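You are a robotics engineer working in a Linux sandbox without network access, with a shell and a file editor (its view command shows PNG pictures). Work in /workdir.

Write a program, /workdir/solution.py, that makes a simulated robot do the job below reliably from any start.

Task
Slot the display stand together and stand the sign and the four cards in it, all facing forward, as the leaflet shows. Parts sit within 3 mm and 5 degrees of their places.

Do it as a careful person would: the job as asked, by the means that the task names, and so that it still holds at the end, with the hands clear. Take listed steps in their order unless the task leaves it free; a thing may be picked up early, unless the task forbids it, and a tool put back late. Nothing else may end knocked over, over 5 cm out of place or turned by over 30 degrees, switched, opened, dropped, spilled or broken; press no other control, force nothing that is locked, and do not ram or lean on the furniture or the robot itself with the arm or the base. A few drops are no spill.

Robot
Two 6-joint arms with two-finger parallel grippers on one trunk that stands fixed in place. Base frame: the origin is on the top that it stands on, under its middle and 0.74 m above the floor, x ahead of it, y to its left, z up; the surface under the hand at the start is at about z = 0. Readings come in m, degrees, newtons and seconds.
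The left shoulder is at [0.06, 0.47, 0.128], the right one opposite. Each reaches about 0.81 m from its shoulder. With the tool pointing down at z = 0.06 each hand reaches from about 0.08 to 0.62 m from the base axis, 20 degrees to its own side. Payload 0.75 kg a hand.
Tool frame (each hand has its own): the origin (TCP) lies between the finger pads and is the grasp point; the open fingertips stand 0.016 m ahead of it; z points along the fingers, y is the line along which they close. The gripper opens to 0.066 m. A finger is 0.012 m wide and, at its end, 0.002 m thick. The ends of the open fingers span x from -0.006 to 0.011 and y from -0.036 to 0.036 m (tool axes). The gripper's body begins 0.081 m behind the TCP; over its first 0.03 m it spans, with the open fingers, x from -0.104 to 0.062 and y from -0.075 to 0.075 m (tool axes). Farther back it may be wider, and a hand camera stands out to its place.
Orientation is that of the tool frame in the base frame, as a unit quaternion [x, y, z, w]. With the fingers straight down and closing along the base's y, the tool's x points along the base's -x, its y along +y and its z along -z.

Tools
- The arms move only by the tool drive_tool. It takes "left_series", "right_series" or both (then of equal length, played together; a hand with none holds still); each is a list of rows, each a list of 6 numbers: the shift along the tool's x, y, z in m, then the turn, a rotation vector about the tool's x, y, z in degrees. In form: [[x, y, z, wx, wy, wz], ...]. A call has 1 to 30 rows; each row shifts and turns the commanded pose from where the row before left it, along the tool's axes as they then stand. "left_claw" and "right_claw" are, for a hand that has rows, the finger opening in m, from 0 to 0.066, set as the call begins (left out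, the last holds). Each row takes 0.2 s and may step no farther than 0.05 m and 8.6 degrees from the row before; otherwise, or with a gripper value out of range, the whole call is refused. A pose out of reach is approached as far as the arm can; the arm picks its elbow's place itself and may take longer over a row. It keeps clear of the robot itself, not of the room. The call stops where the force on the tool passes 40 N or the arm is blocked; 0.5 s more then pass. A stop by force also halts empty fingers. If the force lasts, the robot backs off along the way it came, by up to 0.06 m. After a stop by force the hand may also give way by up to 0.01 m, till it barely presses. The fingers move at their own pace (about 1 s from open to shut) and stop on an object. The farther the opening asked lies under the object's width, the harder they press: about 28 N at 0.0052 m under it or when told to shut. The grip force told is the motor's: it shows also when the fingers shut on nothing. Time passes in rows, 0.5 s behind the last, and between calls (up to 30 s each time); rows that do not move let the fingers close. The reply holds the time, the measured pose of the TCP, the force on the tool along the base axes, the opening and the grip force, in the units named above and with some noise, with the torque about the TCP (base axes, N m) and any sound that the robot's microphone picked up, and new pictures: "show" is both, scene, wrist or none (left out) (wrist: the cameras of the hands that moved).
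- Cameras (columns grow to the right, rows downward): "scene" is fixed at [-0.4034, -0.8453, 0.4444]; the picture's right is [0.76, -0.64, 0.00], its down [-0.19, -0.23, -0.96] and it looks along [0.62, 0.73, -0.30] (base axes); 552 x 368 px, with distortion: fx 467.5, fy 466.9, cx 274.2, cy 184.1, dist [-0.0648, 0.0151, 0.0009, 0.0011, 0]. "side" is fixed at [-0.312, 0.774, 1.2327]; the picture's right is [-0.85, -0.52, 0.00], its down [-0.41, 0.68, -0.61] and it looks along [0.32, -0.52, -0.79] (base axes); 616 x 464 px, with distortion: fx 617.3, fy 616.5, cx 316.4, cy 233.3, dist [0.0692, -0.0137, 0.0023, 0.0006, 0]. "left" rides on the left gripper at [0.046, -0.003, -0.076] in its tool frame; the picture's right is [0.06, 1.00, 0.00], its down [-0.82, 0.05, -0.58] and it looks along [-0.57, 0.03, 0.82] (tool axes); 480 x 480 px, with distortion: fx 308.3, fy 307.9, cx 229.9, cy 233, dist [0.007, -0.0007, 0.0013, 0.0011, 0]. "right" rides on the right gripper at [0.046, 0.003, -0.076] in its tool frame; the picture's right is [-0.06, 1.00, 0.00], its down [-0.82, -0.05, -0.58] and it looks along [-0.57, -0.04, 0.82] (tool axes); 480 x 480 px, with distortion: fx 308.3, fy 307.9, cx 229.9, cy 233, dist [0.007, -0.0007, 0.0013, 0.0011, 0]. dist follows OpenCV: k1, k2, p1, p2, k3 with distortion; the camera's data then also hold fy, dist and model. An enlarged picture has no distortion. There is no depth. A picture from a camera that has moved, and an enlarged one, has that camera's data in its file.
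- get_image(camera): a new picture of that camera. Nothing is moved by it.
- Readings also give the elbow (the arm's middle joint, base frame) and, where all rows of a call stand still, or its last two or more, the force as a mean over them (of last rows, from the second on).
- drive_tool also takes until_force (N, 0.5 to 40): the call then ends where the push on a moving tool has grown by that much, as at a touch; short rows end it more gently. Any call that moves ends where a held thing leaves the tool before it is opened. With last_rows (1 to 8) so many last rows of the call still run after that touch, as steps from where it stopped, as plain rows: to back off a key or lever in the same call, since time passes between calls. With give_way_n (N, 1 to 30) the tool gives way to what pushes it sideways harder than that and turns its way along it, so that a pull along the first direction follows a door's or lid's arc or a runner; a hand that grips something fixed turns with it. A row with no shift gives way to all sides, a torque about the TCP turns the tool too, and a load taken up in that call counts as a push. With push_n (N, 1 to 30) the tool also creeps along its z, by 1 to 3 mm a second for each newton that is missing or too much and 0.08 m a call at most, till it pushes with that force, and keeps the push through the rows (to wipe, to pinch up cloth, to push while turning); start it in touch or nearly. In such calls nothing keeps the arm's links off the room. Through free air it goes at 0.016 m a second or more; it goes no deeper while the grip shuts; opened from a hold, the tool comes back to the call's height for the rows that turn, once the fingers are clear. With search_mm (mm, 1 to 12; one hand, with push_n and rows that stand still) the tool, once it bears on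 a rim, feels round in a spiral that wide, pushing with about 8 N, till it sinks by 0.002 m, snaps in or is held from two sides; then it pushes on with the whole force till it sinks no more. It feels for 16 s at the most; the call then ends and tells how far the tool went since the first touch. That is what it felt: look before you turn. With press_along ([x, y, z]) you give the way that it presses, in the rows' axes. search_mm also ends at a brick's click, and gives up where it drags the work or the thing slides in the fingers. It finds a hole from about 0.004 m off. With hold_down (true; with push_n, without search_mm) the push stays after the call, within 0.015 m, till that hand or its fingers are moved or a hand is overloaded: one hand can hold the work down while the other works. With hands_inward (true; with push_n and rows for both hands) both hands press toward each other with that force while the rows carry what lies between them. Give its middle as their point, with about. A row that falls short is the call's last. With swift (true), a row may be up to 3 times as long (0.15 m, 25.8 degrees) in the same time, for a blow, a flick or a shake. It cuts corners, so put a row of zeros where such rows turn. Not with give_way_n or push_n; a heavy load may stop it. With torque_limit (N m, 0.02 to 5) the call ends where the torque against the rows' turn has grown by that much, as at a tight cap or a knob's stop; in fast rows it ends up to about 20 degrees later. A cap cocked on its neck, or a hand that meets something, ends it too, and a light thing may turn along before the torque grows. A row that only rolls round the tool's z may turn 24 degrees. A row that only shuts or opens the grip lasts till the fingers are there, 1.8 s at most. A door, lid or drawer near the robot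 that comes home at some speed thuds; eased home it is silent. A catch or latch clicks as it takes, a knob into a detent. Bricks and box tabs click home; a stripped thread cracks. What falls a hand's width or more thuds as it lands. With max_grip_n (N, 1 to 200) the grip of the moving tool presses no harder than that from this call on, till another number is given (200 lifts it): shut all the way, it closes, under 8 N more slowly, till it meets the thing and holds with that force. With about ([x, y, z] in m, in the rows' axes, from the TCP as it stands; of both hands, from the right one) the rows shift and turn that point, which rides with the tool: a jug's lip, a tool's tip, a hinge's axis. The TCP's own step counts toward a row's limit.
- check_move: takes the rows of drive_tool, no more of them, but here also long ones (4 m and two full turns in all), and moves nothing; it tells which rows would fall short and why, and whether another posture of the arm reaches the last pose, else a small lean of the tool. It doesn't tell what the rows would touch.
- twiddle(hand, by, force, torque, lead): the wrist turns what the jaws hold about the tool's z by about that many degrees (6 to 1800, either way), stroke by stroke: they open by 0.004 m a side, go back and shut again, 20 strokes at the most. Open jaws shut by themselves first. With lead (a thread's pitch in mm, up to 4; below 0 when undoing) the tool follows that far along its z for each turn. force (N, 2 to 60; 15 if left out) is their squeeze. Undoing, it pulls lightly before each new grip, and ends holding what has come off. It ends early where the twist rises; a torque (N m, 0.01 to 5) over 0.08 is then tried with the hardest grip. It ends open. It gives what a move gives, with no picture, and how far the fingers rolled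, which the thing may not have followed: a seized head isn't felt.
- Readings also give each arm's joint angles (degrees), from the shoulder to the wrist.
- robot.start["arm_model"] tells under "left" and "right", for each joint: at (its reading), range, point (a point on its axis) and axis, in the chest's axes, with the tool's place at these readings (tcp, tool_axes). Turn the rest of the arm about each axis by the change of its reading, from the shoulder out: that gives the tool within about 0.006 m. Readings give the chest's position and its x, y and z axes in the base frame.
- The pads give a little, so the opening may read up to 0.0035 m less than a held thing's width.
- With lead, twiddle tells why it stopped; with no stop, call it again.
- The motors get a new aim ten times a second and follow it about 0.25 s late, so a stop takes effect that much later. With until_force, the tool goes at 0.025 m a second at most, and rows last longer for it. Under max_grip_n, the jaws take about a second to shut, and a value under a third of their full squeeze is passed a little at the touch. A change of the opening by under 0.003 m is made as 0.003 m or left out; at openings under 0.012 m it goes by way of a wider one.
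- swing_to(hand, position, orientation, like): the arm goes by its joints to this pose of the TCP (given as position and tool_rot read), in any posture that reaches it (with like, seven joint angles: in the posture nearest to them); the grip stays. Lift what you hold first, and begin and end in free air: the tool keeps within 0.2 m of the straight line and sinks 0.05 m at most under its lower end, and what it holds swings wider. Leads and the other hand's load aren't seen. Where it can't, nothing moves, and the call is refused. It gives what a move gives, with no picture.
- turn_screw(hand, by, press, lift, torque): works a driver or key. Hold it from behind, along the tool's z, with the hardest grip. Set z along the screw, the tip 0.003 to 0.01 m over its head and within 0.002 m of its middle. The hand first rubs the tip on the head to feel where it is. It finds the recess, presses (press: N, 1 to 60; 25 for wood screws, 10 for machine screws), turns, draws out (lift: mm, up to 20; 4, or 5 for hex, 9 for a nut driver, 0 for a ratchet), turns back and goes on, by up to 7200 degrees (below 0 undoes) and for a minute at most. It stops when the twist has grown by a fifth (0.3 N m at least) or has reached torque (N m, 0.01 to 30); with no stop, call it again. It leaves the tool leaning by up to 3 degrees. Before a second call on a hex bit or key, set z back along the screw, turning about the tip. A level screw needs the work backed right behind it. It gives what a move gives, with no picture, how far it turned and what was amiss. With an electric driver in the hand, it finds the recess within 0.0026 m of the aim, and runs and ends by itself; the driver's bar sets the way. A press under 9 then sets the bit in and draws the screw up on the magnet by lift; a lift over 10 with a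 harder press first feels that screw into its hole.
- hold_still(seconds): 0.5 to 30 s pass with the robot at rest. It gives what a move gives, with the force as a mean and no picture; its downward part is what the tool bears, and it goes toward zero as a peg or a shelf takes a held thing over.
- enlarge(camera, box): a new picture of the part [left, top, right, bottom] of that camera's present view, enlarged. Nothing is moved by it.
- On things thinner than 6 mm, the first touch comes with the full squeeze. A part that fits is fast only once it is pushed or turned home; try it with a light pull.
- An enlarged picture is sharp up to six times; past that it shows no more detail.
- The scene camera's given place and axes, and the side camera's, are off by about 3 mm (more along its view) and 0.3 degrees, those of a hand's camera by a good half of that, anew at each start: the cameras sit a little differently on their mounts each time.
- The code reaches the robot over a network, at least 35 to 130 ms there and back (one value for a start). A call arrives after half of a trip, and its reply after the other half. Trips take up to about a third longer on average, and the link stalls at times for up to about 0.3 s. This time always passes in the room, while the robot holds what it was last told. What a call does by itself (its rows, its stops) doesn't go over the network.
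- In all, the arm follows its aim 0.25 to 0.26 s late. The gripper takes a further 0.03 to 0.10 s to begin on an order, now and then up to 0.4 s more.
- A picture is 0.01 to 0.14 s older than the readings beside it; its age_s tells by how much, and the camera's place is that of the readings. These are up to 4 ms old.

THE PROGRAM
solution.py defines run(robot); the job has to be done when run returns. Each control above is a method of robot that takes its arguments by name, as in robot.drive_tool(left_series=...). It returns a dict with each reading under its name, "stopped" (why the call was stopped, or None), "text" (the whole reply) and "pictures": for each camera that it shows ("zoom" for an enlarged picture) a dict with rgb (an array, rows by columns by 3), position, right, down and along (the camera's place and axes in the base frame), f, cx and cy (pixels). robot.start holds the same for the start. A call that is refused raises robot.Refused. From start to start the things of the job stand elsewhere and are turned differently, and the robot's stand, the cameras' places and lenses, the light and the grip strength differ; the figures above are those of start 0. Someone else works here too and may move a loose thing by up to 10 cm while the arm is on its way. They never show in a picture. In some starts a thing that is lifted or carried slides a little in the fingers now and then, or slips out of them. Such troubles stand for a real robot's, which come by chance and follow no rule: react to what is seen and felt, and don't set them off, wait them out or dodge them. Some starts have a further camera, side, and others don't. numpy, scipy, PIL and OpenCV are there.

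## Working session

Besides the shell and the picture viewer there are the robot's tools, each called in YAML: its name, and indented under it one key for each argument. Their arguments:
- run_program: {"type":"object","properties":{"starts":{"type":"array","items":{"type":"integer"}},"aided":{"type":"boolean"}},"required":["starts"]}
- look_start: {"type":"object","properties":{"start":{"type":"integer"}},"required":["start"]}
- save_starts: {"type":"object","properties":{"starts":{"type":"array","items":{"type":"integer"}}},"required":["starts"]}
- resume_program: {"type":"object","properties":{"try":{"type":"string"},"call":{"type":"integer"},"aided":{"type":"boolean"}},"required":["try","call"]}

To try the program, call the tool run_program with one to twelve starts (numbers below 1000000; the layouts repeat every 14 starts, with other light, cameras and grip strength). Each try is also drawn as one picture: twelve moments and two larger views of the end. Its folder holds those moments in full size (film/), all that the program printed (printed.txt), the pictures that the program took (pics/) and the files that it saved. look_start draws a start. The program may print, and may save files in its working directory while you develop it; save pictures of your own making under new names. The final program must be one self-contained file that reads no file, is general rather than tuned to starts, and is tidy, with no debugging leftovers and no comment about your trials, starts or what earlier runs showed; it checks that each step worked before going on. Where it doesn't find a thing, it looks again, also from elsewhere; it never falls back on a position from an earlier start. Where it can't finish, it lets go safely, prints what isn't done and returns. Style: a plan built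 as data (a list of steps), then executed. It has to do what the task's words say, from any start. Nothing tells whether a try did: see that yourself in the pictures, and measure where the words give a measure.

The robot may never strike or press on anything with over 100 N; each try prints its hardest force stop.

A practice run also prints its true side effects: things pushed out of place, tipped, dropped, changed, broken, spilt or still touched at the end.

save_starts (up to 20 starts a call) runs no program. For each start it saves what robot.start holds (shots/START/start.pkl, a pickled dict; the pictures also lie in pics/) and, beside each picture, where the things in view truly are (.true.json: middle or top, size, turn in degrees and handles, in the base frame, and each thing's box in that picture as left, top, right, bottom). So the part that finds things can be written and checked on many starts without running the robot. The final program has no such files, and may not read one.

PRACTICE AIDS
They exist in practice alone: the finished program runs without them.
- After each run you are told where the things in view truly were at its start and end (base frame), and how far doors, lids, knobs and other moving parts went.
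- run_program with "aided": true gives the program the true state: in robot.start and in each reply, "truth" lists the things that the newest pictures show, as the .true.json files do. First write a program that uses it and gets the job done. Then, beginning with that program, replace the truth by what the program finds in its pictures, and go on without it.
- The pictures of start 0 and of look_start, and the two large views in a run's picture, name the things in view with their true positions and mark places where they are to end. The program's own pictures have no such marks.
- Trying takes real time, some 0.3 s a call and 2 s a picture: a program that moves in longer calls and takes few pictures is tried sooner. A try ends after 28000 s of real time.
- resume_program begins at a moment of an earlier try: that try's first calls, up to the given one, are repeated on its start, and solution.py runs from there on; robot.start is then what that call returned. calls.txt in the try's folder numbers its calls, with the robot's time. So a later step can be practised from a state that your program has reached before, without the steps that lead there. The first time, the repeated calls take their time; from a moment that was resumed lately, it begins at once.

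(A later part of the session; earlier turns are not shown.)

```bash
cd /workdir && cat src/g_job.py
```

```text
# ---------------------------------------------------------------- the job

ATTEMPTS, ROUNDS = 9, 30                    # at one step, and at straightening
QUARTER, TOPPLE = 90 * DEG, 58 * DEG        # turns of a ledge: onto its next face, and till it falls there
PINCH, LOOSE, FORK = 0.004, 0.0065, 0.018   # finger openings around a plate
FULL_LEAN, PROPPED = 4.8 * DEG, 2 * DEG     # leans of a plate: against its slot's wall, and on a finger


class Job:
    """Carries out the steps of the plan."""

    def __init__(self, robot):
        self.world = World(robot)
        self.belief, self.arms = self.world.belief, self.world.arms
        self.chosen = {"plinth": self.world.plinth}
        self.done, self.unseen, self.home = [], [], None

    def cast(self, step):
        """The step's part and the arm that handles it."""
        return self.chosen[step.name], self.arms[step.kind.side]

    def holds(self, step):
        part, arm = self.cast(step)
        return part.rides_on(arm.hand)

    def grips(self, step):
        """Whether the fingers stand as far apart as the part is wide between them, less what the pads give."""
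        part, arm = self.cast(step)
        across = np.abs(arm.hand.pose[:3, 1] @ part.pose[:3, :3]).argmax()
        width = np.ptp(part.shape.points[:, across])
        return max(width - 0.0021, 0.0002) < arm.opening < width + 0.001

    def seat(self, step, height=0.0):
        return self.chosen[step.host].pose @ rigid(step.seat) @ flat(0, 0, height)

    def offset(self, step):
        """The part's shift and turn from its seat."""
        return twist(inverse(self.seat(step)) @ self.chosen[step.name].pose)

    def in_place(self, step):
        offset = self.offset(step)
        return offset[2] < 0.002 and np.linalg.norm(offset[:2]) < 0.003 and abs(offset[3]) < 2 * DEG

    def lean(self, step):
        return self.offset(step)[4]

    def upright(self, step):
        return not step.kind.lean or abs(self.lean(step)) < step.kind.lean

    def roll(self, step):
        """The turn about its length, in whole quarters, that a ledge lies in."""
        up = self.chosen[step.name].pose[2]
        return round(np.arctan2(-up[0], up[2]) / QUARTER) * QUARTER if step.kind is LEDGE else 0

    # ------------------------------------------------------------ looking at the stand

    def watch(self, side):
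        """Puts a hand where its camera sees the front of the stand from the side."""
        x, y = self.world.plinth.pose[:2, 3]
        view = (pointing_down(max(x - 0.19, -0.03), y + 0.19, 0.2, -44, -20) if side == "left"
                else pointing_down(max(x - 0.11, 0.04), y - 0.21, 0.2, 60, -12))
        arm = self.arms[side]
        if np.linalg.norm((arm.hand.pose - view)[:3, 3]) > 0.025:
            self.world.view_from(arm, view)
        return arm

    def sight(self, step):
        """Measures, with both hands' cameras, how the step's part lies to its seat."""
        world, (part, arm) = self.world, self.cast(step)
        watcher = self.watch(OTHER[arm.side])
        outline = part.shape.points[::10]
        shots = [watcher.shoot(np.r_[apply(part.pose, outline), apply(self.seat(step), outline)]), arm.shoot()]
        self.belief.blur(world.plinth, spread(0.4, 0.4, 0, 0, 0, 0.2))
        if self.holds(step):
            self.belief.blur(part, spread(0.3, 0.02, 0.3, step.kind.wobble / 3, 0.3, step.kind.wobble / 3), arm.hand)
            slight, large = [(part, SLID, arm.hand)], (part, SKEWED, arm.hand)
        else:
            self.belief.blur(part, spread(0.3, 0.3, 0.3, 0.3, 0.3, 0.3))
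            slight, large = [], (part, TIPPED)
        stand = [self.chosen[name] for name in ("plinth", *(done.name for done in self.done if not done.kind.lean))]
        wanted = [part, max(stand, key=lambda member: world.in_view(shots, member))]
        if not world.look(shots, wanted, *slight) and not world.look(shots, wanted, large, (world.plinth, NUDGED)):
            raise Trouble(f"the {step.name} or the stand is not where it should be")

    # ------------------------------------------------------------ taking

    def confirm(self, step):
        """Checks, with the hand above it, that the part still lies where it was seen."""
        part, arm = self.cast(step)
        expected = part.pose
        self.belief.blur(part, spread(0.5, 0.5, 0.1, 0.1, 0.1, 0.3))
        seen = self.world.look([arm.shoot()], [part], (part, NUDGED))
        if not seen or step.kind is LEDGE and np.linalg.norm((part.pose - expected)[:3, 3]) > 0.008:
            raise Trouble(f"the {step.name} is not where it was")
        self.home = part.parent, part.local

    def take(self, step):
        """Looks at the part from close by, grips it where the fingers have room, and lifts it a little.

        A ledge stands in no holder, so it is looked at once more just before the fingers go down.
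        """
        world, kind, (part, arm) = self.world, step.kind, self.cast(step)
        grasps = [rolled(-self.roll(step)) @ grasp for grasp in kind.grasps]
        above = kind.top + 0.036 - kind.grasps[0][2, 3]
        world.view_from(arm, raised(part.pose @ grasps[0], above), kind.top + 0.06)
        self.confirm(step)
        arm.move(raised(part.pose @ grasps[0], above - 0.006), opening=kind.gap)
        grasp = min(grasps, key=lambda grasp: world.headroom(arm, part.pose @ grasp, -0.001))
        arm.move(raised(part.pose @ grasp, above - 0.012), 0.0025)
        if kind is LEDGE:
            self.confirm(step)
        arm.move(part.pose @ grasp, 0.0015, pace=0.01)
        arm.grip(0)
        if not self.grips(step):
            raise Trouble(f"the {step.name} was not gripped")
        part.attach(arm.hand)
        held, closing = twist(grasp @ part.local), np.abs(grasp[:3, 1])
        world.put(part, arm.hand, inverse(grasp) @ rigid(held[:3] * (1 - closing), held[3:] * closing),
                  spread(2, 0.2, 2, kind.wobble, 1.5, kind.wobble), arm.hand)
        arm.move(raised(arm.hand.pose, 0.025), pace=0.008)

    def turn_over(self, step):
        """Lets a ledge that is not upright topple onto its next face, on the block that the cheeks stood in."""
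        world, (part, arm), roll = self.world, self.cast(step), self.roll(step)
        way = -1 if roll == QUARTER else 1
        spot = world.groups["board"].pose @ flat(-0.03 * way, 0)
        pose = spot @ rolled(roll + way * TOPPLE) @ inverse(part.local)
        world.travel(arm, raised(pose, 0.02))
        arm.move(raised(pose, 0.001), pace=0.005)
        arm.grip(arm.opening + 0.009)
        world.put(part, None, spot @ rolled(roll + way * QUARTER), NUDGED)
        arm.move(arm.hand.pose @ flat(0, 0, -0.05), pace=0.008)

    # ------------------------------------------------------------ fitting

    def lead(self, step, height, shift=0.0):
        """The part's pose on its way in, shifted so far toward one finger.

        A card leads with its inner corner, which cannot tip the ledge.
        """
        outward = np.sign(step.seat[1]) if step.kind.lean else 0
        aside = shift * step.kind.grasps[0][:3, 1] - (0, 0.0006 * outward, 0)
        return self.seat(step, height) @ rigid(aside, (2 * DEG * outward, 0, 0))

    def over(self, step, height, shift=0.0, ahead=0.0, aside=0.0):
        """The hand's pose that holds the part on its way in, or so far in front of and beside that."""
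        return self.lead(step, height, shift) @ flat(-ahead, aside) @ inverse(self.chosen[step.name].local)

    def carry(self, step):
        """Takes the part over its seat, a little off so that the hand's camera sees both."""
        kind, arm = step.kind, self.arms[step.kind.side]
        self.watch(OTHER[arm.side])
        aside = 0.006 if arm.side == "left" else -0.006
        self.world.travel(arm, self.over(step, kind.clear + 0.023, ahead=0.012, aside=aside))
        self.sight(step)

    def enter(self, step, shift):
        """Leads the part's foot into its fit and tells whether it went in."""
        kind, (part, arm) = step.kind, self.cast(step)
        foot = Frame(part, flat(0, 0, kind.foot))
        mouth = kind.foot + kind.entry
        arm.move(self.over(step, kind.clear + 0.011, ahead=0.001), 0.002)
        arm.move(self.over(step, kind.entry + 0.006), pace=0.004)
        self.sight(step)
        for press in (0.003, 0.004, 0.005, 0.006, 0.007, 0.008):
            arm.line_up(foot, self.lead(step, mouth, shift), kind.play)
            arm.lower(foot, self.lead(step, mouth - press, shift))
            if self.offset(step)[2] < kind.entry - 0.003:
                arm.follow(arm.path([self.over(step, -0.002, shift)], 0.003), learn=False)
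                break
        self.sight(step)
        return self.offset(step)[2] < 0.55 * kind.entry

    def settle(self, step):
        """The part is no longer held: it lies about on its seat."""
        sigma = spread(0.5, 0.8, 1.5, 0.7, 2.5 if step.kind.lean else 1, 0.4)
        self.world.put(self.chosen[step.name], self.chosen[step.host], rigid(step.seat), sigma)

    def withdraw(self, step):
        """Opens the fingers a little and lifts them off the part."""
        kind, arm = step.kind, self.arms[step.kind.side]
        if kind.lean and arm.opening < PINCH:
            arm.grip(LOOSE)
        if arm.opening < kind.release - 0.003:
            arm.grip(kind.release)
        arm.move(raised(arm.hand.pose, kind.top + 0.04 - kind.grasps[0][2, 3]), pace=0.012)

    def fit(self, step):
        """Puts the held part in, lets go and checks that it sits there."""
        self.carry(step)
        if not any(self.enter(step, shift) for shift in (0, 0, 0.0013, -0.0013)):
            raise Trouble(f"the {step.name} does not go in")
        self.settle(step)
        self.withdraw(step)
        self.sight(step)
        if not self.in_place(step):
            raise Trouble(f"the {step.name} does not sit in its place")

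    # ------------------------------------------------------------ one step, with its mishaps

    def lose(self, step):
        """The part has left the fingers. A ledge may lie anywhere below; others are looked for in the slots."""
        part = self.chosen[step.name]
        if step.kind is LEDGE:
            self.world.put(part, None, part.pose, TUMBLED)
        elif np.linalg.norm(self.offset(step)[:2]) < 0.03:
            self.settle(step)
        else:
            self.world.put(part, *self.home, spread(1.5, 1.5, 1.5, 1, 2, 1))

    def recover(self, step):
        """Backs off and looks anew: for the stand if the part is in the hand, else for the part.

        A ledge in the hand is also set down again, to be taken afresh.
        """
        part, arm = self.cast(step)
        if self.holds(step):
            arm.move(raised(arm.hand.pose, 0.03), pace=0.008)
            self.world.find(self.world.plinth)
        if step.kind is LEDGE:
            self.put_back(step)
            for height in (0.24, 0.18):
                x, y, _ = apply(part.pose, (0, 0, step.kind.top / 2))
                heading = np.arctan2(-part.pose[0, 1], part.pose[1, 1])
                self.world.find(part, (arm.side, flat(x, y, 0, heading) @ pointing_down(0, 0.06, height, -90)))
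        elif not self.holds(step):
            self.withdraw(step)
            self.world.find(part)

    def put_back(self, step):
        """Lets go of the part; if the hand still holds it, then where it was taken."""
        part, arm = self.cast(step)
        if self.holds(step):
            with suppress(Trouble):
                pose = Frame(*self.home).pose @ inverse(part.local)
                self.world.travel(arm, raised(pose, 0.025))
                arm.move(raised(pose, 0.016), 0.001)
                arm.move(pose, pace=0.004)
            part.attach(None)
        self.withdraw(step)

    def do(self, step):
        """Takes and fits the step's part, and begins again from a new look if that goes wrong."""
        self.chosen[step.name] = next(part for part in self.world.parts
                                      if step.name.endswith(part.name) and part not in self.chosen.values())
        for attempt in range(ATTEMPTS):
            try:
                if attempt:
                    self.recover(step)
                if not self.holds(step):
                    self.take(step)
                if self.roll(step):
                    self.turn_over(step)
                    continue
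                self.fit(step)
                self.done.append(step)
                return
            except Trouble as trouble:
                print(f"{step.name}, attempt {attempt + 1}: {trouble}")
                if isinstance(trouble, Slipped) or self.holds(step) and not self.grips(step):
                    self.lose(step)
        self.put_back(step)
        raise Trouble(f"the {step.name} could not be fitted")

    # ------------------------------------------------------------ finishing

    def inspect(self):
        """Looks at the plates in the stand from both sides, and from elsewhere for one that does not show."""
        points = np.concatenate([apply(part.pose, part.shape.points[::10]) for part in self.chosen.values()])
        shots = [self.watch(side).shoot(points) for side in self.arms]
        self.belief.blur(self.world.plinth, spread(1, 1, 0, 0, 0, 0.5))
        self.unseen = []
        for step in self.done:
            if step.kind.lean:
                part = self.chosen[step.name]
                self.world.put(part, part.parent, rigid(step.seat, (0, self.lean(step), 0)), LEANING)
                if not self.world.look(shots, [part], (part, 2 * LEANING)):
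                    self.unseen.append(step)
        for step in self.unseen.copy():
            with suppress(Trouble):
                self.world.find(self.chosen[step.name])
                self.unseen.remove(step)

    def straighten(self, step):
        """Tips a leaning plate upright with one finger.

        At full lean its foot lies against the slot's other wall, and that wall then keeps it from falling on.
        """
        kind, arm = step.kind, self.arms[step.kind.side]
        way, lever, free = np.sign(self.lean(step)), kind.top - 0.008, FORK / 2 - 0.001

        def fork(lean, aside=0.0, height=0.004):
            grasp = kind.grasps[0]
            return self.seat(step) @ flat(way * (lean * lever + aside), 0, kind.top + height - grasp[2, 3]) @ grasp

        arm.grip(FORK)
        self.world.travel(arm, fork(abs(self.lean(step)), height=0.036), 0.2)
        self.sight(step)
        arm.move(fork(way * self.lean(step), height=0.024), 0.0015)
        arm.move(fork(way * self.lean(step)), pace=0.006)
        if way * self.lean(step) < FULL_LEAN - DEG:
            arm.move(fork(FULL_LEAN, 0.002), pace=0.003, opening=LOOSE)
        arm.move(fork(PROPPED, -free), pace=0.002, opening=FORK)
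        for _ in range(5):
            self.settle(step)
            self.sight(step)
            short = way * self.lean(step)
            if short < 0.4 * DEG or arm.opening < LOOSE:
                break
            arm.grip(max(arm.opening - min(2 * short * lever, 0.004), PINCH))
        arm.grip(FORK)
        arm.move(raised(arm.hand.pose, 0.035), pace=0.008)

    def finish(self):
        """Straightens leaning plates till a look finds all of them upright.

        The front ones come first, unless the sign leans forward into the hand's way.
        """
        for _ in range(ROUNDS):
            self.inspect()
            leaning = [step for step in self.done if step not in self.unseen and not self.upright(step)]
            if not leaning:
                return
            step = leaning[0] if leaning[0].kind is SIGN and self.lean(leaning[0]) < 0 else leaning[-1]
            try:
                self.straighten(step)
            except Trouble as trouble:
                print(f"{step.name}, straightening: {trouble}")
                self.withdraw(step)
        self.inspect()

    def undone(self):
        return [step.name for step in PLAN
                if step not in self.done or step in self.unseen or not (self.in_place(step) and self.upright(step))]


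def run(robot):
    job = Job(robot)
    try:
        job.world.survey()
        for step in PLAN:
            job.do(step)
        job.finish()
    except Trouble as trouble:
        print(f"Stopped: {trouble}")
    undone = job.undone()
    if undone:
        print("Not done: " + ", ".join(undone))
    else:
        print("The stand is together, with the sign and the four cards in it.")
```

```bash
cd /workdir && cat src/e_plan.py src/b_parts.py && ls runs/037_start139 | head -20; grep -n "" runs/037_start139/log.txt | sed -n '1,5p'; wc runs/037_start139/log.txt
```

```text
# ---------------------------------------------------------------- the plan

@dataclass(eq=False)
class Kind:
    """A kind of part and how it is handled. Lengths are in m."""

    shape: Shape
    side: str               # the hand that takes it
    grasps: list            # that hand's poses on the part, the best one first
    foot: float             # its lowest point, over its origin
    top: float              # its highest point
    wobble: float           # how far (degrees) it may tilt between the finger pads
    gap: float              # finger opening to take it with
    release: float          # finger opening to leave it with
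    clear: float            # from this height over its seat on it touches nothing
    entry: float            # at this height over its seat it enters the tight fit
    play: tuple             # how near to the seat it has to be then, along x and y
    lean: float = 0.0       # for a plate that can lean in its slot, the lean (rad) that may stay


CHEEK = Kind(cheek_shape(), "left", [pointing_down(0.022, 0, 0.062)],
             foot=-0.0115, top=0.080, wobble=0.6, gap=0.032, release=0.032,
             clear=0.0115, entry=0.0115, play=(0.0008, 0.0005))
LEDGE = Kind(ledge_shape(), "left",
             [pointing_down(0, y, z, -90) for z in (0.020, 0.025, 0.029) for y in (0, 0.033, -0.033)],
             foot=0, top=0.022, wobble=0.7, gap=0.042, release=0.038,
             clear=0.013, entry=0.005, play=(0.0005, 0.00025))
SIGN = Kind(sign_shape(), "right", [pointing_down(0, 0, 0.108, 90, -15)],
            foot=0, top=0.122, wobble=0.3, gap=0.026, release=0.018,
            clear=0.012, entry=0.012, play=(0.0004, 0.0007), lean=1.15 * DEG)
CARD = Kind(card_shape(), "right", [pointing_down(0, 0, 0.098, 90, -15)],
            foot=0, top=0.105, wobble=0.3, gap=0.026, release=0.016,
            clear=0.012, entry=0.012, play=(0.0004, 0.0007), lean=0.95 * DEG)


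@dataclass(eq=False)
class Step:
    """Puts the named part on its seat, which is given in the host's axes."""

    name: str
    kind: Kind
    host: str
    seat: tuple


PLAN = [
    Step("right cheek", CHEEK, "plinth", (0, -0.060, 0.020)),
    Step("left cheek", CHEEK, "plinth", (0, 0.060, 0.020)),
    Step("front ledge", LEDGE, "plinth", (-0.044, 0, 0.027)),
    Step("middle ledge", LEDGE, "plinth", (0, 0, 0.057)),
    Step("top ledge", LEDGE, "plinth", (0.044, 0, 0.087)),
    Step("sign", SIGN, "top ledge", (0, 0, 0.010)),
    Step("purple card", CARD, "middle ledge", (0, 0.041, 0.010)),
    Step("yellow card", CARD, "middle ledge", (0, -0.041, 0.010)),
    Step("green card", CARD, "front ledge", (0, 0.041, 0.010)),
    Step("pink card", CARD, "front ledge", (0, -0.041, 0.010)),
]

COLOURS = {"pink": (238, 165, 205), "purple": (120, 85, 185), "yellow": (225, 195, 65), "green": (40, 130, 105)}

# The views that the job begins with: what is looked for, by which hand and from where.
SURVEY = [
    ("plinth", "left", pointing_down(0.09, 0.03, 0.24)),
    ("plinth", "left", pointing_down(0.17, 0.13, 0.24, -90)),
    ("board", "left", pointing_down(0.0, 0.24, 0.2)),
    ("board", "left", pointing_down(0.06, 0.30, 0.2, -90)),
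    ("plinth", "right", pointing_down(0.17, -0.1, 0.24, 90)),
    ("plinth", "right", pointing_down(0.09, -0.03, 0.24)),
    ("rack", "right", pointing_down(-0.02, -0.25, 0.25)),
]

# Further views, for a thing that the first one does not show.
LOOKOUTS = {
    "plinth": [("left", pointing_down(0.17, 0.20, 0.26, -90)), ("right", pointing_down(0.17, -0.20, 0.26, 90)),
               ("left", pointing_down(0.05, 0.15, 0.28, -45)), ("right", pointing_down(0.05, -0.15, 0.28, 45))],
    "board": [("left", pointing_down(0.06, 0.33, 0.26, -90)), ("left", pointing_down(0.0, 0.24, 0.26)),
              ("left", pointing_down(0.2, 0.34, 0.26, -90))],
    "rack": [("right", pointing_down(-0.02, -0.25, 0.27)), ("right", pointing_down(0.04, -0.36, 0.27, 60))],
}


def notched(left, right, top, cuts):
    """An anticlockwise outline whose lower edge steps to other heights: each cut is (from, to, height)."""
    steps = [corner for a, b, z in cuts for corner in ((a, 0), (a, z), (b, z), (b, 0))]
    return [(left, 0), *steps, (right, 0), (right, top), (left, top)]


def plinth_shape():
    """A board with a slot for each cheek. Its origin lies under its middle."""
    shape = Shape()
    shape.prism(notched(-100, 100, 20, []), 70, 0)
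    for y in (-60, 60):
        shape.slot(y, 46.65, 4.45, 20)
    shape.box((-69.5, -99.5, 0), (69.5, 99.5, 17.5))
    return shape.done()


def cheek_shape():
    """A plate with a tab below and three seats between horns. Its origin lies where the tab begins."""
    end, tab, tab_depth, chamfer = 66, 45, 11.5, 1.5
    pitch, half_seat, first_seat, rise, horn_height = 44, 13, 12, 30, 8

    def horn(back, front, z):
        return [(back, z - chamfer), (back - chamfer, z), (front + chamfer, z), (front, z - chamfer)]

    shape = Shape()
    half = [(tab - chamfer, -tab_depth), (tab, chamfer - tab_depth), (tab, 0), (end, 0)]
    outline = [(-x, z) for x, z in half[::-1]] + half
    outline += horn(end, pitch + half_seat, first_seat + 2 * rise + horn_height)
    for level in (2, 1, 0):
        x, z = (level - 1) * pitch, first_seat + level * rise
        front = max(x - pitch + half_seat, -end)
        outline += [(x + half_seat, z), (x - half_seat, z), *horn(x - half_seat, front, z + horn_height)]
        shape.box((x - half_seat, -2.8, 0.2), (end - 0.3, 2.8, z - 0.3))
        shape.box((front + 0.3, -2.8, 0.2), (x - half_seat - 0.3, 2.8, z + horn_height - chamfer))
    shape.prism(outline, 3, 1)
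    shape.box((0.3 - tab, -2.8, chamfer - tab_depth), (tab - 0.3, 2.8, 1))
    return shape.done()


def ledge_shape():
    """A bar with a notch for each cheek below and a slot for each card above. Its origin lies under its middle."""
    shape = Shape()
    shape.prism(notched(-90, 90, 21.9, [(y - 3.4, y + 3.4, 4.8) for y in (-60, 60)]), 12.55, 0)
    for y in (-41, 41):
        shape.slot(y, 2.45, 38.85, 21.9)
    shape.box((-12, -89.5, 4.5), (12, 89.5, 19.5))
    return shape.done()


def sign_shape():
    """A plate with two tabs below. Its origin lies between their lower edges."""
    half, height, tab = 84.85, 121.5, 12.5
    shape = Shape()
    outline = notched(-half, half, height - tab, [(-78, -4, -tab), (4, 78, -tab)])
    shape.prism(np.add(outline, (0, tab)), 0.85, 0)
    shape.box((-0.7, 0.3 - half, tab), (0.7, half - 0.3, height - 0.3))
    shape.box((-0.7, -77.7, 0.3), (0.7, 77.7, tab))
    return shape.done()


def card_shape():
    """A plain plate. Its origin is the middle of its lower edge."""
    half, height = 36.85, 104.8
    shape = Shape()
    shape.prism(notched(-half, half, height, []), 0.95, 0)
    shape.box((-0.7, 0.3 - half, 0.3), (0.7, half - 0.3, height - 0.3))
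    return shape.done()


def block_shape(*boxes):
    """A thing that only hides others and stands in the way."""
    shape = Shape()
    for low, high in boxes:
        shape.box(low, high)
    return shape.done()


def finger_shape():
    """A tapering finger, with a margin; its pad lies in the plane y = 0."""
    return block_shape(*(((-7 - 0.28 * back, -1, 18 - back), (8 + 0.28 * back, 4 + 0.33 * back, 28 - back))
                         for back in range(10, 101, 10)))


def jaws_shape():
    """The outline of the wide open fingers, as their hand's camera sees it."""
    shape = Shape()
    lines = [((-1, 33, 16), (-8.65, 33, -29)), ((-1, 33, 16), (8, 33, 16)), ((9.15, 34.6, 15), (19.7, 48.45, -30))]
    for line, side in product(lines, (-1, 1)):
        shape.edge(*np.multiply(line, (1, side, 1)), (0, 0, -1), (0, 0, -1))
    return shape.done()
calls.txt
film
film.png
log.txt
look001.jpg
look001.pkl
look002.jpg
look002.pkl
look003.jpg
look003.pkl
look004.jpg
look004.pkl
look005.jpg
look005.pkl
look006.jpg
look006.pkl
look007.jpg
look007.pkl
look008.jpg
look008.pkl
1:[1]   move left [90.0, 30.0, 240.0] err [0.4, 0.1, -4.9, 0.7, -0.3, -0.1]
2:[2]   gauge left [1.0, 0.3, 1.1, -0.0, -0.0, 0.0] jaws [0.0, -0.0, -0.0, -0.0, -0.0, -0.1]
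3:[2] look1 OK 0.7s z2=3 *plin:61/133 mv [18.3, 1.3, -3.7, 0.6, 1.8, 6.1]
4:[3]   move left [170.0, 130.0, 240.0] err [-0.9, -0.2, -0.3, -0.1, -0.2, -0.2]
5:[4]   gauge left [1.0, 0.3, 1.2, -0.0, -0.0, 0.0] jaws [0.0, -0.0, -0.0, -0.0, 0.0, -0.1]
 1147 14160 94800 runs/037_start139/log.txt
```

```bash
cd /workdir && cat src/f_world.py; cat tools/hooks.py
```

```text
# ---------------------------------------------------------------- the table

# How far a thing may lie from where it is believed to be.
NUDGED = spread(4, 4, 0.1, 0.1, 0.1, 3)         # pushed a little on the table
MOVED = spread(50, 50, 0.1, 0.1, 0.1, 18)       # put elsewhere on it
TUMBLED = spread(45, 45, 10, 6, 4, 14)          # fallen from a hand
LEANING = spread(0.3, 0.5, 0.3, 0.2, 3, 0.2)    # leaning in its slot
TIPPED = spread(4, 1, 2, 1, 10, 1)              # leaning in or beside it
SLID = spread(3, 0.02, 7, 0.1, 4, 0.1)          # slid a little between the fingers
SKEWED = spread(15, 0.2, 8, 1, 8, 1)            # slid far between them


def rolled(angle):
    """A ledge's pose after a turn about its length."""
    return flat(0, 0, LEDGE.top / 2) @ rigid(turn=(0, angle, 0)) @ flat(0, 0, -LEDGE.top / 2)


class World:
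    """The things on the table, and what the hands' cameras tell of them.

    The places given at first only tell where the search begins: no part is used before a picture has shown it.
    """

    def __init__(self, robot):
        self.belief = Belief()
        self.arms = {side: Arm(robot, side, self.belief) for side in ("left", "right")}
        self.parts, self.found = [], set()
        self.plinth = self.add_part("plinth", None, flat(0.17, 0), plinth_shape(), spread(25, 20, 0.1, 0.05, 0.05, 9))
        board = Frame(None, flat(0.2, 0.245, 0.02), block_shape(((-72, -48, -12), (72, 48, -0.5))), "board")
        rack = Frame(None, flat(0.15, -0.255, 0.008), block_shape(((-160, -98, 0), (15, 98, 12))), "rack")
        self.groups = {"plinth": self.plinth, "board": board, "rack": rack}
        for holder in (board, rack):
            self.belief.reset(holder, spread(18, 18, 0.5, 0.1, 0.1, 6))
        for y in (-0.035, 0.035):
            self.add_part("cheek", board, flat(0, y), CHEEK.shape, spread(0.7, 0.7, 0.2, 0.7, 0.1, 0.3))
        for x in (-0.100, -0.156, -0.212):
            self.add_part("ledge", board, flat(x, 0, -0.012), LEDGE.shape, spread(2.5, 5, 0.2, 0.1, 0.1, 2))
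        self.add_part("sign", rack, flat(0, 0), SIGN.shape, spread(1, 1, 0.5, 0.1, 1.5, 0.3))
        for x, y in product((-0.0715, -0.1415), (0.053, -0.053)):
            self.add_part("card", rack, flat(x, y), CARD.shape, spread(1.5, 1, 0.5, 0.1, 2, 0.4))
        hands = [frame for arm in self.arms.values() for frame in (arm.hand, *arm.fingers)]
        trunk = Frame(None, np.eye(4), block_shape(((-35, -35, 0), (35, 35, 90))), "trunk")
        self.scene = [*self.parts, board, rack, *hands, trunk]

    def add_part(self, name, parent, local, shape, sigma):
        self.parts.append(self.belief.reset(Frame(parent, local, shape, name), sigma))
        return self.parts[-1]

    def put(self, part, parent, local, sigma, pivot=None):
        """Believes the part to be in another place from now on."""
        part.parent, part.local = parent, local
        self.belief.reset(part, sigma, pivot)

    def laden(self, arm):
        return any(part.rides_on(arm.hand) for part in self.parts)

    def obstacles(self, *apart):
        """Points all over the things that no hand holds."""
        hands = [arm.hand for arm in self.arms.values()]
        things = [body for body in self.scene if body not in apart and not any(map(body.rides_on, hands))]
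        return np.concatenate([apply(body.pose, body.shape.hull) for body in things])

    # ------------------------------------------------------------ getting about

    def headroom(self, arm, pose, margin):
        """How far the hand, with what it holds, has to be raised from a pose to pass over the things below."""
        points = self.obstacles()
        points = points[np.linalg.norm(points[:, :2] - pose[:2, 3], axis=1) < 0.2]
        lifts = [0.0]
        for body in (body for body in self.scene if body.rides_on(arm.hand)):
            there = pose @ inverse(arm.hand.pose) @ body.pose
            boxes = body.shape.boxes + np.array([[-margin], [margin]])
            enter, leave = crossings(boxes, apply(inverse(there), points), -there[2, :3])
            floor = there[2, 3] + np.min(boxes * there[2, :3], axis=1).sum(axis=1).min()
            lifts += [leave[enter < leave].max(initial=-1), -floor]
        return max(lifts)

    def travel(self, arm, goal, height=0.0):
        """Takes a hand to a pose: at this height at least, and else as low as the things on the way allow.

        A held part is given more room below, as it may slide in the fingers.
        """
        start, sag = arm.hand.pose, 0.022 if self.laden(arm) else 0.008
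        poses = [between(start, goal, share) for share in np.linspace(0, 1, int(distance(start, goal) / 0.012) + 2)]
        places = np.array([pose[:3, 3] for pose in poses])
        lifts = np.array([self.headroom(arm, raised(pose, -sag), 0.010) for pose in poses])
        gaps = np.linalg.norm(places[:, None, :2] - places[:, :2], axis=2)
        levels = np.maximum(np.max(places[:, 2] + lifts - gaps, axis=1), height)
        levels = np.minimum(np.maximum.accumulate(levels), np.maximum.accumulate(levels[::-1])[::-1])
        arm.move(goal, via=[raised(pose, level - pose[2, 3]) for pose, level in zip(poses, levels)])

    def view_from(self, arm, pose, height=0.2):
        """Takes an empty hand to a pose, and only there opens its fingers out of the camera's way."""
        self.travel(arm, pose, height)
        if arm.opening < FULL_OPENING - 0.005:
            arm.grip(FULL_OPENING)

    # ------------------------------------------------------------ looking

    def in_view(self, shots, part):
        """How many of the part's edge points the pictures should show."""
        return sum(len(visible_edges(shot, part, self.scene, 12)["index"]) for shot in shots)

    def twins(self, part):
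        """The other parts of the same shape, which it could be mistaken for."""
        return [other for other in self.found if other.shape is part.shape and other is not part]

    def best_fit(self, shots, wanted, doubts):
        """Fits the wanted parts and the steady ones around them; then again for each frame that may have moved."""
        steady = [part for part in self.found
                  if part.shape not in (SIGN.shape, CARD.shape) or not part.rides_on(self.plinth)]
        bodies = [part for part in self.parts if part in wanted or part in steady and self.in_view(shots, part) > 8]
        best = Fit(self.belief, shots, bodies, self.scene).run(24)
        bar = best.score + 5
        for frame, *doubt in doubts:
            for fit in search(self.belief.blurred(frame, *doubt), shots, bodies, self.scene, frame, shots[0]):
                apart = all(np.linalg.norm((fit.poses[part] - twin.pose)[:3, 3]) > 0.02
                            for part in wanted for twin in self.twins(part) if not twin.rides_on(frame))
                if fit.score > bar and apart:
                    best, bar = fit, fit.score
        return best

    def look(self, shots, wanted, *doubts, spare=0):
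        """Brings the belief up to date, if the pictures show the wanted parts, or all but a spare few.

        After the first part, a ledge in the stand may show more faintly: its neighbours vouch for its place.
        """
        if not wanted:
            return False
        fit = self.best_fit(shots, wanted, doubts)
        faint = [part for part in wanted[1:] if part.shape is LEDGE.shape and part.parent is self.plinth]
        shown = [part for part in wanted
                 if fit.support[part] >= (0.33 if part in faint else 0.42) and fit.seen[part] >= 12]
        if len(shown) < len(wanted) - spare:
            return False
        self.belief.adopt(fit)
        self.found.update(shown)
        return True

    def hunt(self, shots, ledge, near):
        """Tries a ledge near a pose on each face and in all directions; by the stand also on it or propped on it."""
        x, y = near[:2, 3]
        points = self.obstacles(ledge)
        floor = points[np.linalg.norm(points[:, :2] - (x, y), axis=1) < 0.06, 2].max(initial=0)
        levels = [(0.01, 0)] + [(0.03, -20), (0.06, -20), (0.06, 0), (0.09, 0)] * int(floor > 0.035)
        lays = [flat(x, y, z, yaw * DEG) @ rigid(turn=(slope * DEG, 0, 0))
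                for (z, slope), yaw in product(levels, range(-75, 90, 30)) if z < 0.02 or abs(yaw) < 50]
        twins = self.twins(ledge)
        guide, fits = shots[0].without(twins), []
        for lay, roll in product([near, *lays], range(0, 360, 90)):
            self.put(ledge, None, lay @ rolled(roll * DEG), TUMBLED, Frame(None, flat(*lay[:3, 3])))
            fits += search(self.belief, shots, [ledge, *twins], self.scene, ledge, guide, keep=3)
        best = max(fits, key=lambda fit: fit.score, default=None)
        self.put(ledge, None, best.poses[ledge] if best else near, spread(3, 3, 3, 1.5, 1.5, 1.5))

    def find(self, thing, *views):
        """Looks for a part or a group of parts, from these views and then from others, till one shows it."""
        parent, local, near = thing.parent, thing.local, thing.pose
        nearest = min(self.groups.values(), key=lambda group: abs(group.pose[1, 3] - near[1, 3]))
        for side, view in (*views, *LOOKOUTS[nearest.name]):
            arm = self.arms[side]
            if self.laden(arm):
                continue
            try:
                self.view_from(arm, view)
            except Trouble:
                continue
            shots = [arm.shoot()]
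            arm.gauge(shots[0])
            if thing.shape is LEDGE.shape:
                around = near[:3, 3] * (1, 1, 0.5) + np.r_[np.eye(3), -np.eye(3)] * (0.12, 0.15, 0.05)
                shots.append(self.arms[OTHER[side]].shoot(around))
                self.hunt(shots, thing, near)
            wanted = [part for part in self.parts
                      if part is thing or part.rides_on(thing) and self.in_view(shots, part) > 20]
            doubts = [(group, MOVED) for group in self.groups.values() if thing.rides_on(group)]
            if thing.shape in (CHEEK.shape, SIGN.shape, CARD.shape):
                doubts.append((thing, TIPPED))
            if self.look(shots, wanted, (thing, NUDGED)) or self.look(shots, wanted, *doubts, spare=len(wanted) // 3):
                return shots
            thing.parent, thing.local = parent, local
        raise Trouble(f"the {thing.name} was not found")

    def survey(self):
        """Finds all parts from several sides, which also tells how the arms' readings are off."""
        for name, *view in SURVEY:
            shots = self.find(self.groups[name], view)
        self.name_cards(shots[0])

    def name_cards(self, shot):
        """Tells the cards apart by their colours."""
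        cards = [part for part in self.parts if part.name == "card"]
        grid = np.array([(-1.5, y, z) for y in range(-30, 31, 6) for z in range(20, 100, 6)]) * MM
        tints = []
        for card in cards:
            points = apply(card.pose, grid)
            pixels = shot.project(points)
            shown = shot.inside(pixels) & ~hidden(shot.camera.pose[:3, 3], points, self.scene)
            tint = np.median(shot.colours(pixels[shown]), axis=0)
            tints.append(tint / tint.sum())
        names = min(permutations(COLOURS), key=lambda names: sum(
            np.linalg.norm(tint - np.divide(COLOURS[name], sum(COLOURS[name]))) for tint, name in zip(tints, names)))
        for card, name in zip(cards, names):
            card.name = name + " card"
r1 = lambda v: np.round(v, 1).tolist()
wrap(Job, 'do', None, lambda j, step: (say('=====', step.name), snap(j)))
wrap(Job, 'finish', None, lambda j: (say('===== finish'), snap(j)))
wrap(Job, 'straighten', None, lambda j, s: (say('===== straighten', s.name), snap(j)))
wrap(World, 'find', None, lambda w, p, *v: v or say('===== FIND', p.name))
wrap(Job, 'recover', None, lambda j, s: (say('===== recover'), snap(j)))
wrap(Job, 'turn_over', None, lambda j, s: (say('===== turn', j.roll(s) / DEG), snap(j)))
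wrap(World, 'hunt', lambda w, r, s, l, n: say('  hunt', r1(six(twist(l.pose))), f'{time.process_time() - DEV["t0"]:.0f}s'), lambda w, *a: DEV.update(t0=time.process_time()))
plain_print = print
def print(*a): say('NOTE', *a); plain_print(*a)
wrap(Job, 'inspect', lambda j, r: say('  leans', {s.name: r1(j.offset(s)[4] / DEG) for s in j.done if s.kind.lean}))
wrap(Arm, 'move', lambda a, r, goal, *x, **k: say('  move', a.side, r1(goal[:3, 3] * 1000), 'err', r1(six(twist(inverse(goal) @ a.hand.pose)))))
wrap(Arm, 'grip', lambda a, r, o: say('  grip', o, a.opening, DEV['last'][a.side + '_finger_force']))
wrap(Job, 'sight', lambda j, r, s: say('  offset', r1(six(j.offset(s))), *(('inhand', r1(six(twist(s.kind.grasps[0] @ j.chosen[s.name].local)))) if j.chosen[s.name].parent is j.arms[s.kind.side].hand else ())))
wrap(Arm, 'line_up', lambda a, r, f, g, p: say('  line_up', r1(six(a.course(f, g)[1])), 'z', r1((f.pose - g)[2, 3] * 1000)))
wrap(Job, 'enter', lambda j, r, s, sh: say('  enter', r, sh))
wrap(Arm, 'lower', lambda a, r, f, g: say('  lower', r1(six(twist(inverse(g) @ f.pose))), 'goal z', r1(g[2, 3] * 1000)))
wrap(Arm, 'gauge', lambda a, r, s: say('  gauge', a.side, r1(six(twist(inverse(a.mount) @ a.camera.local))), 'jaws', r1(six(twist(a.jaws.local)))))
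```

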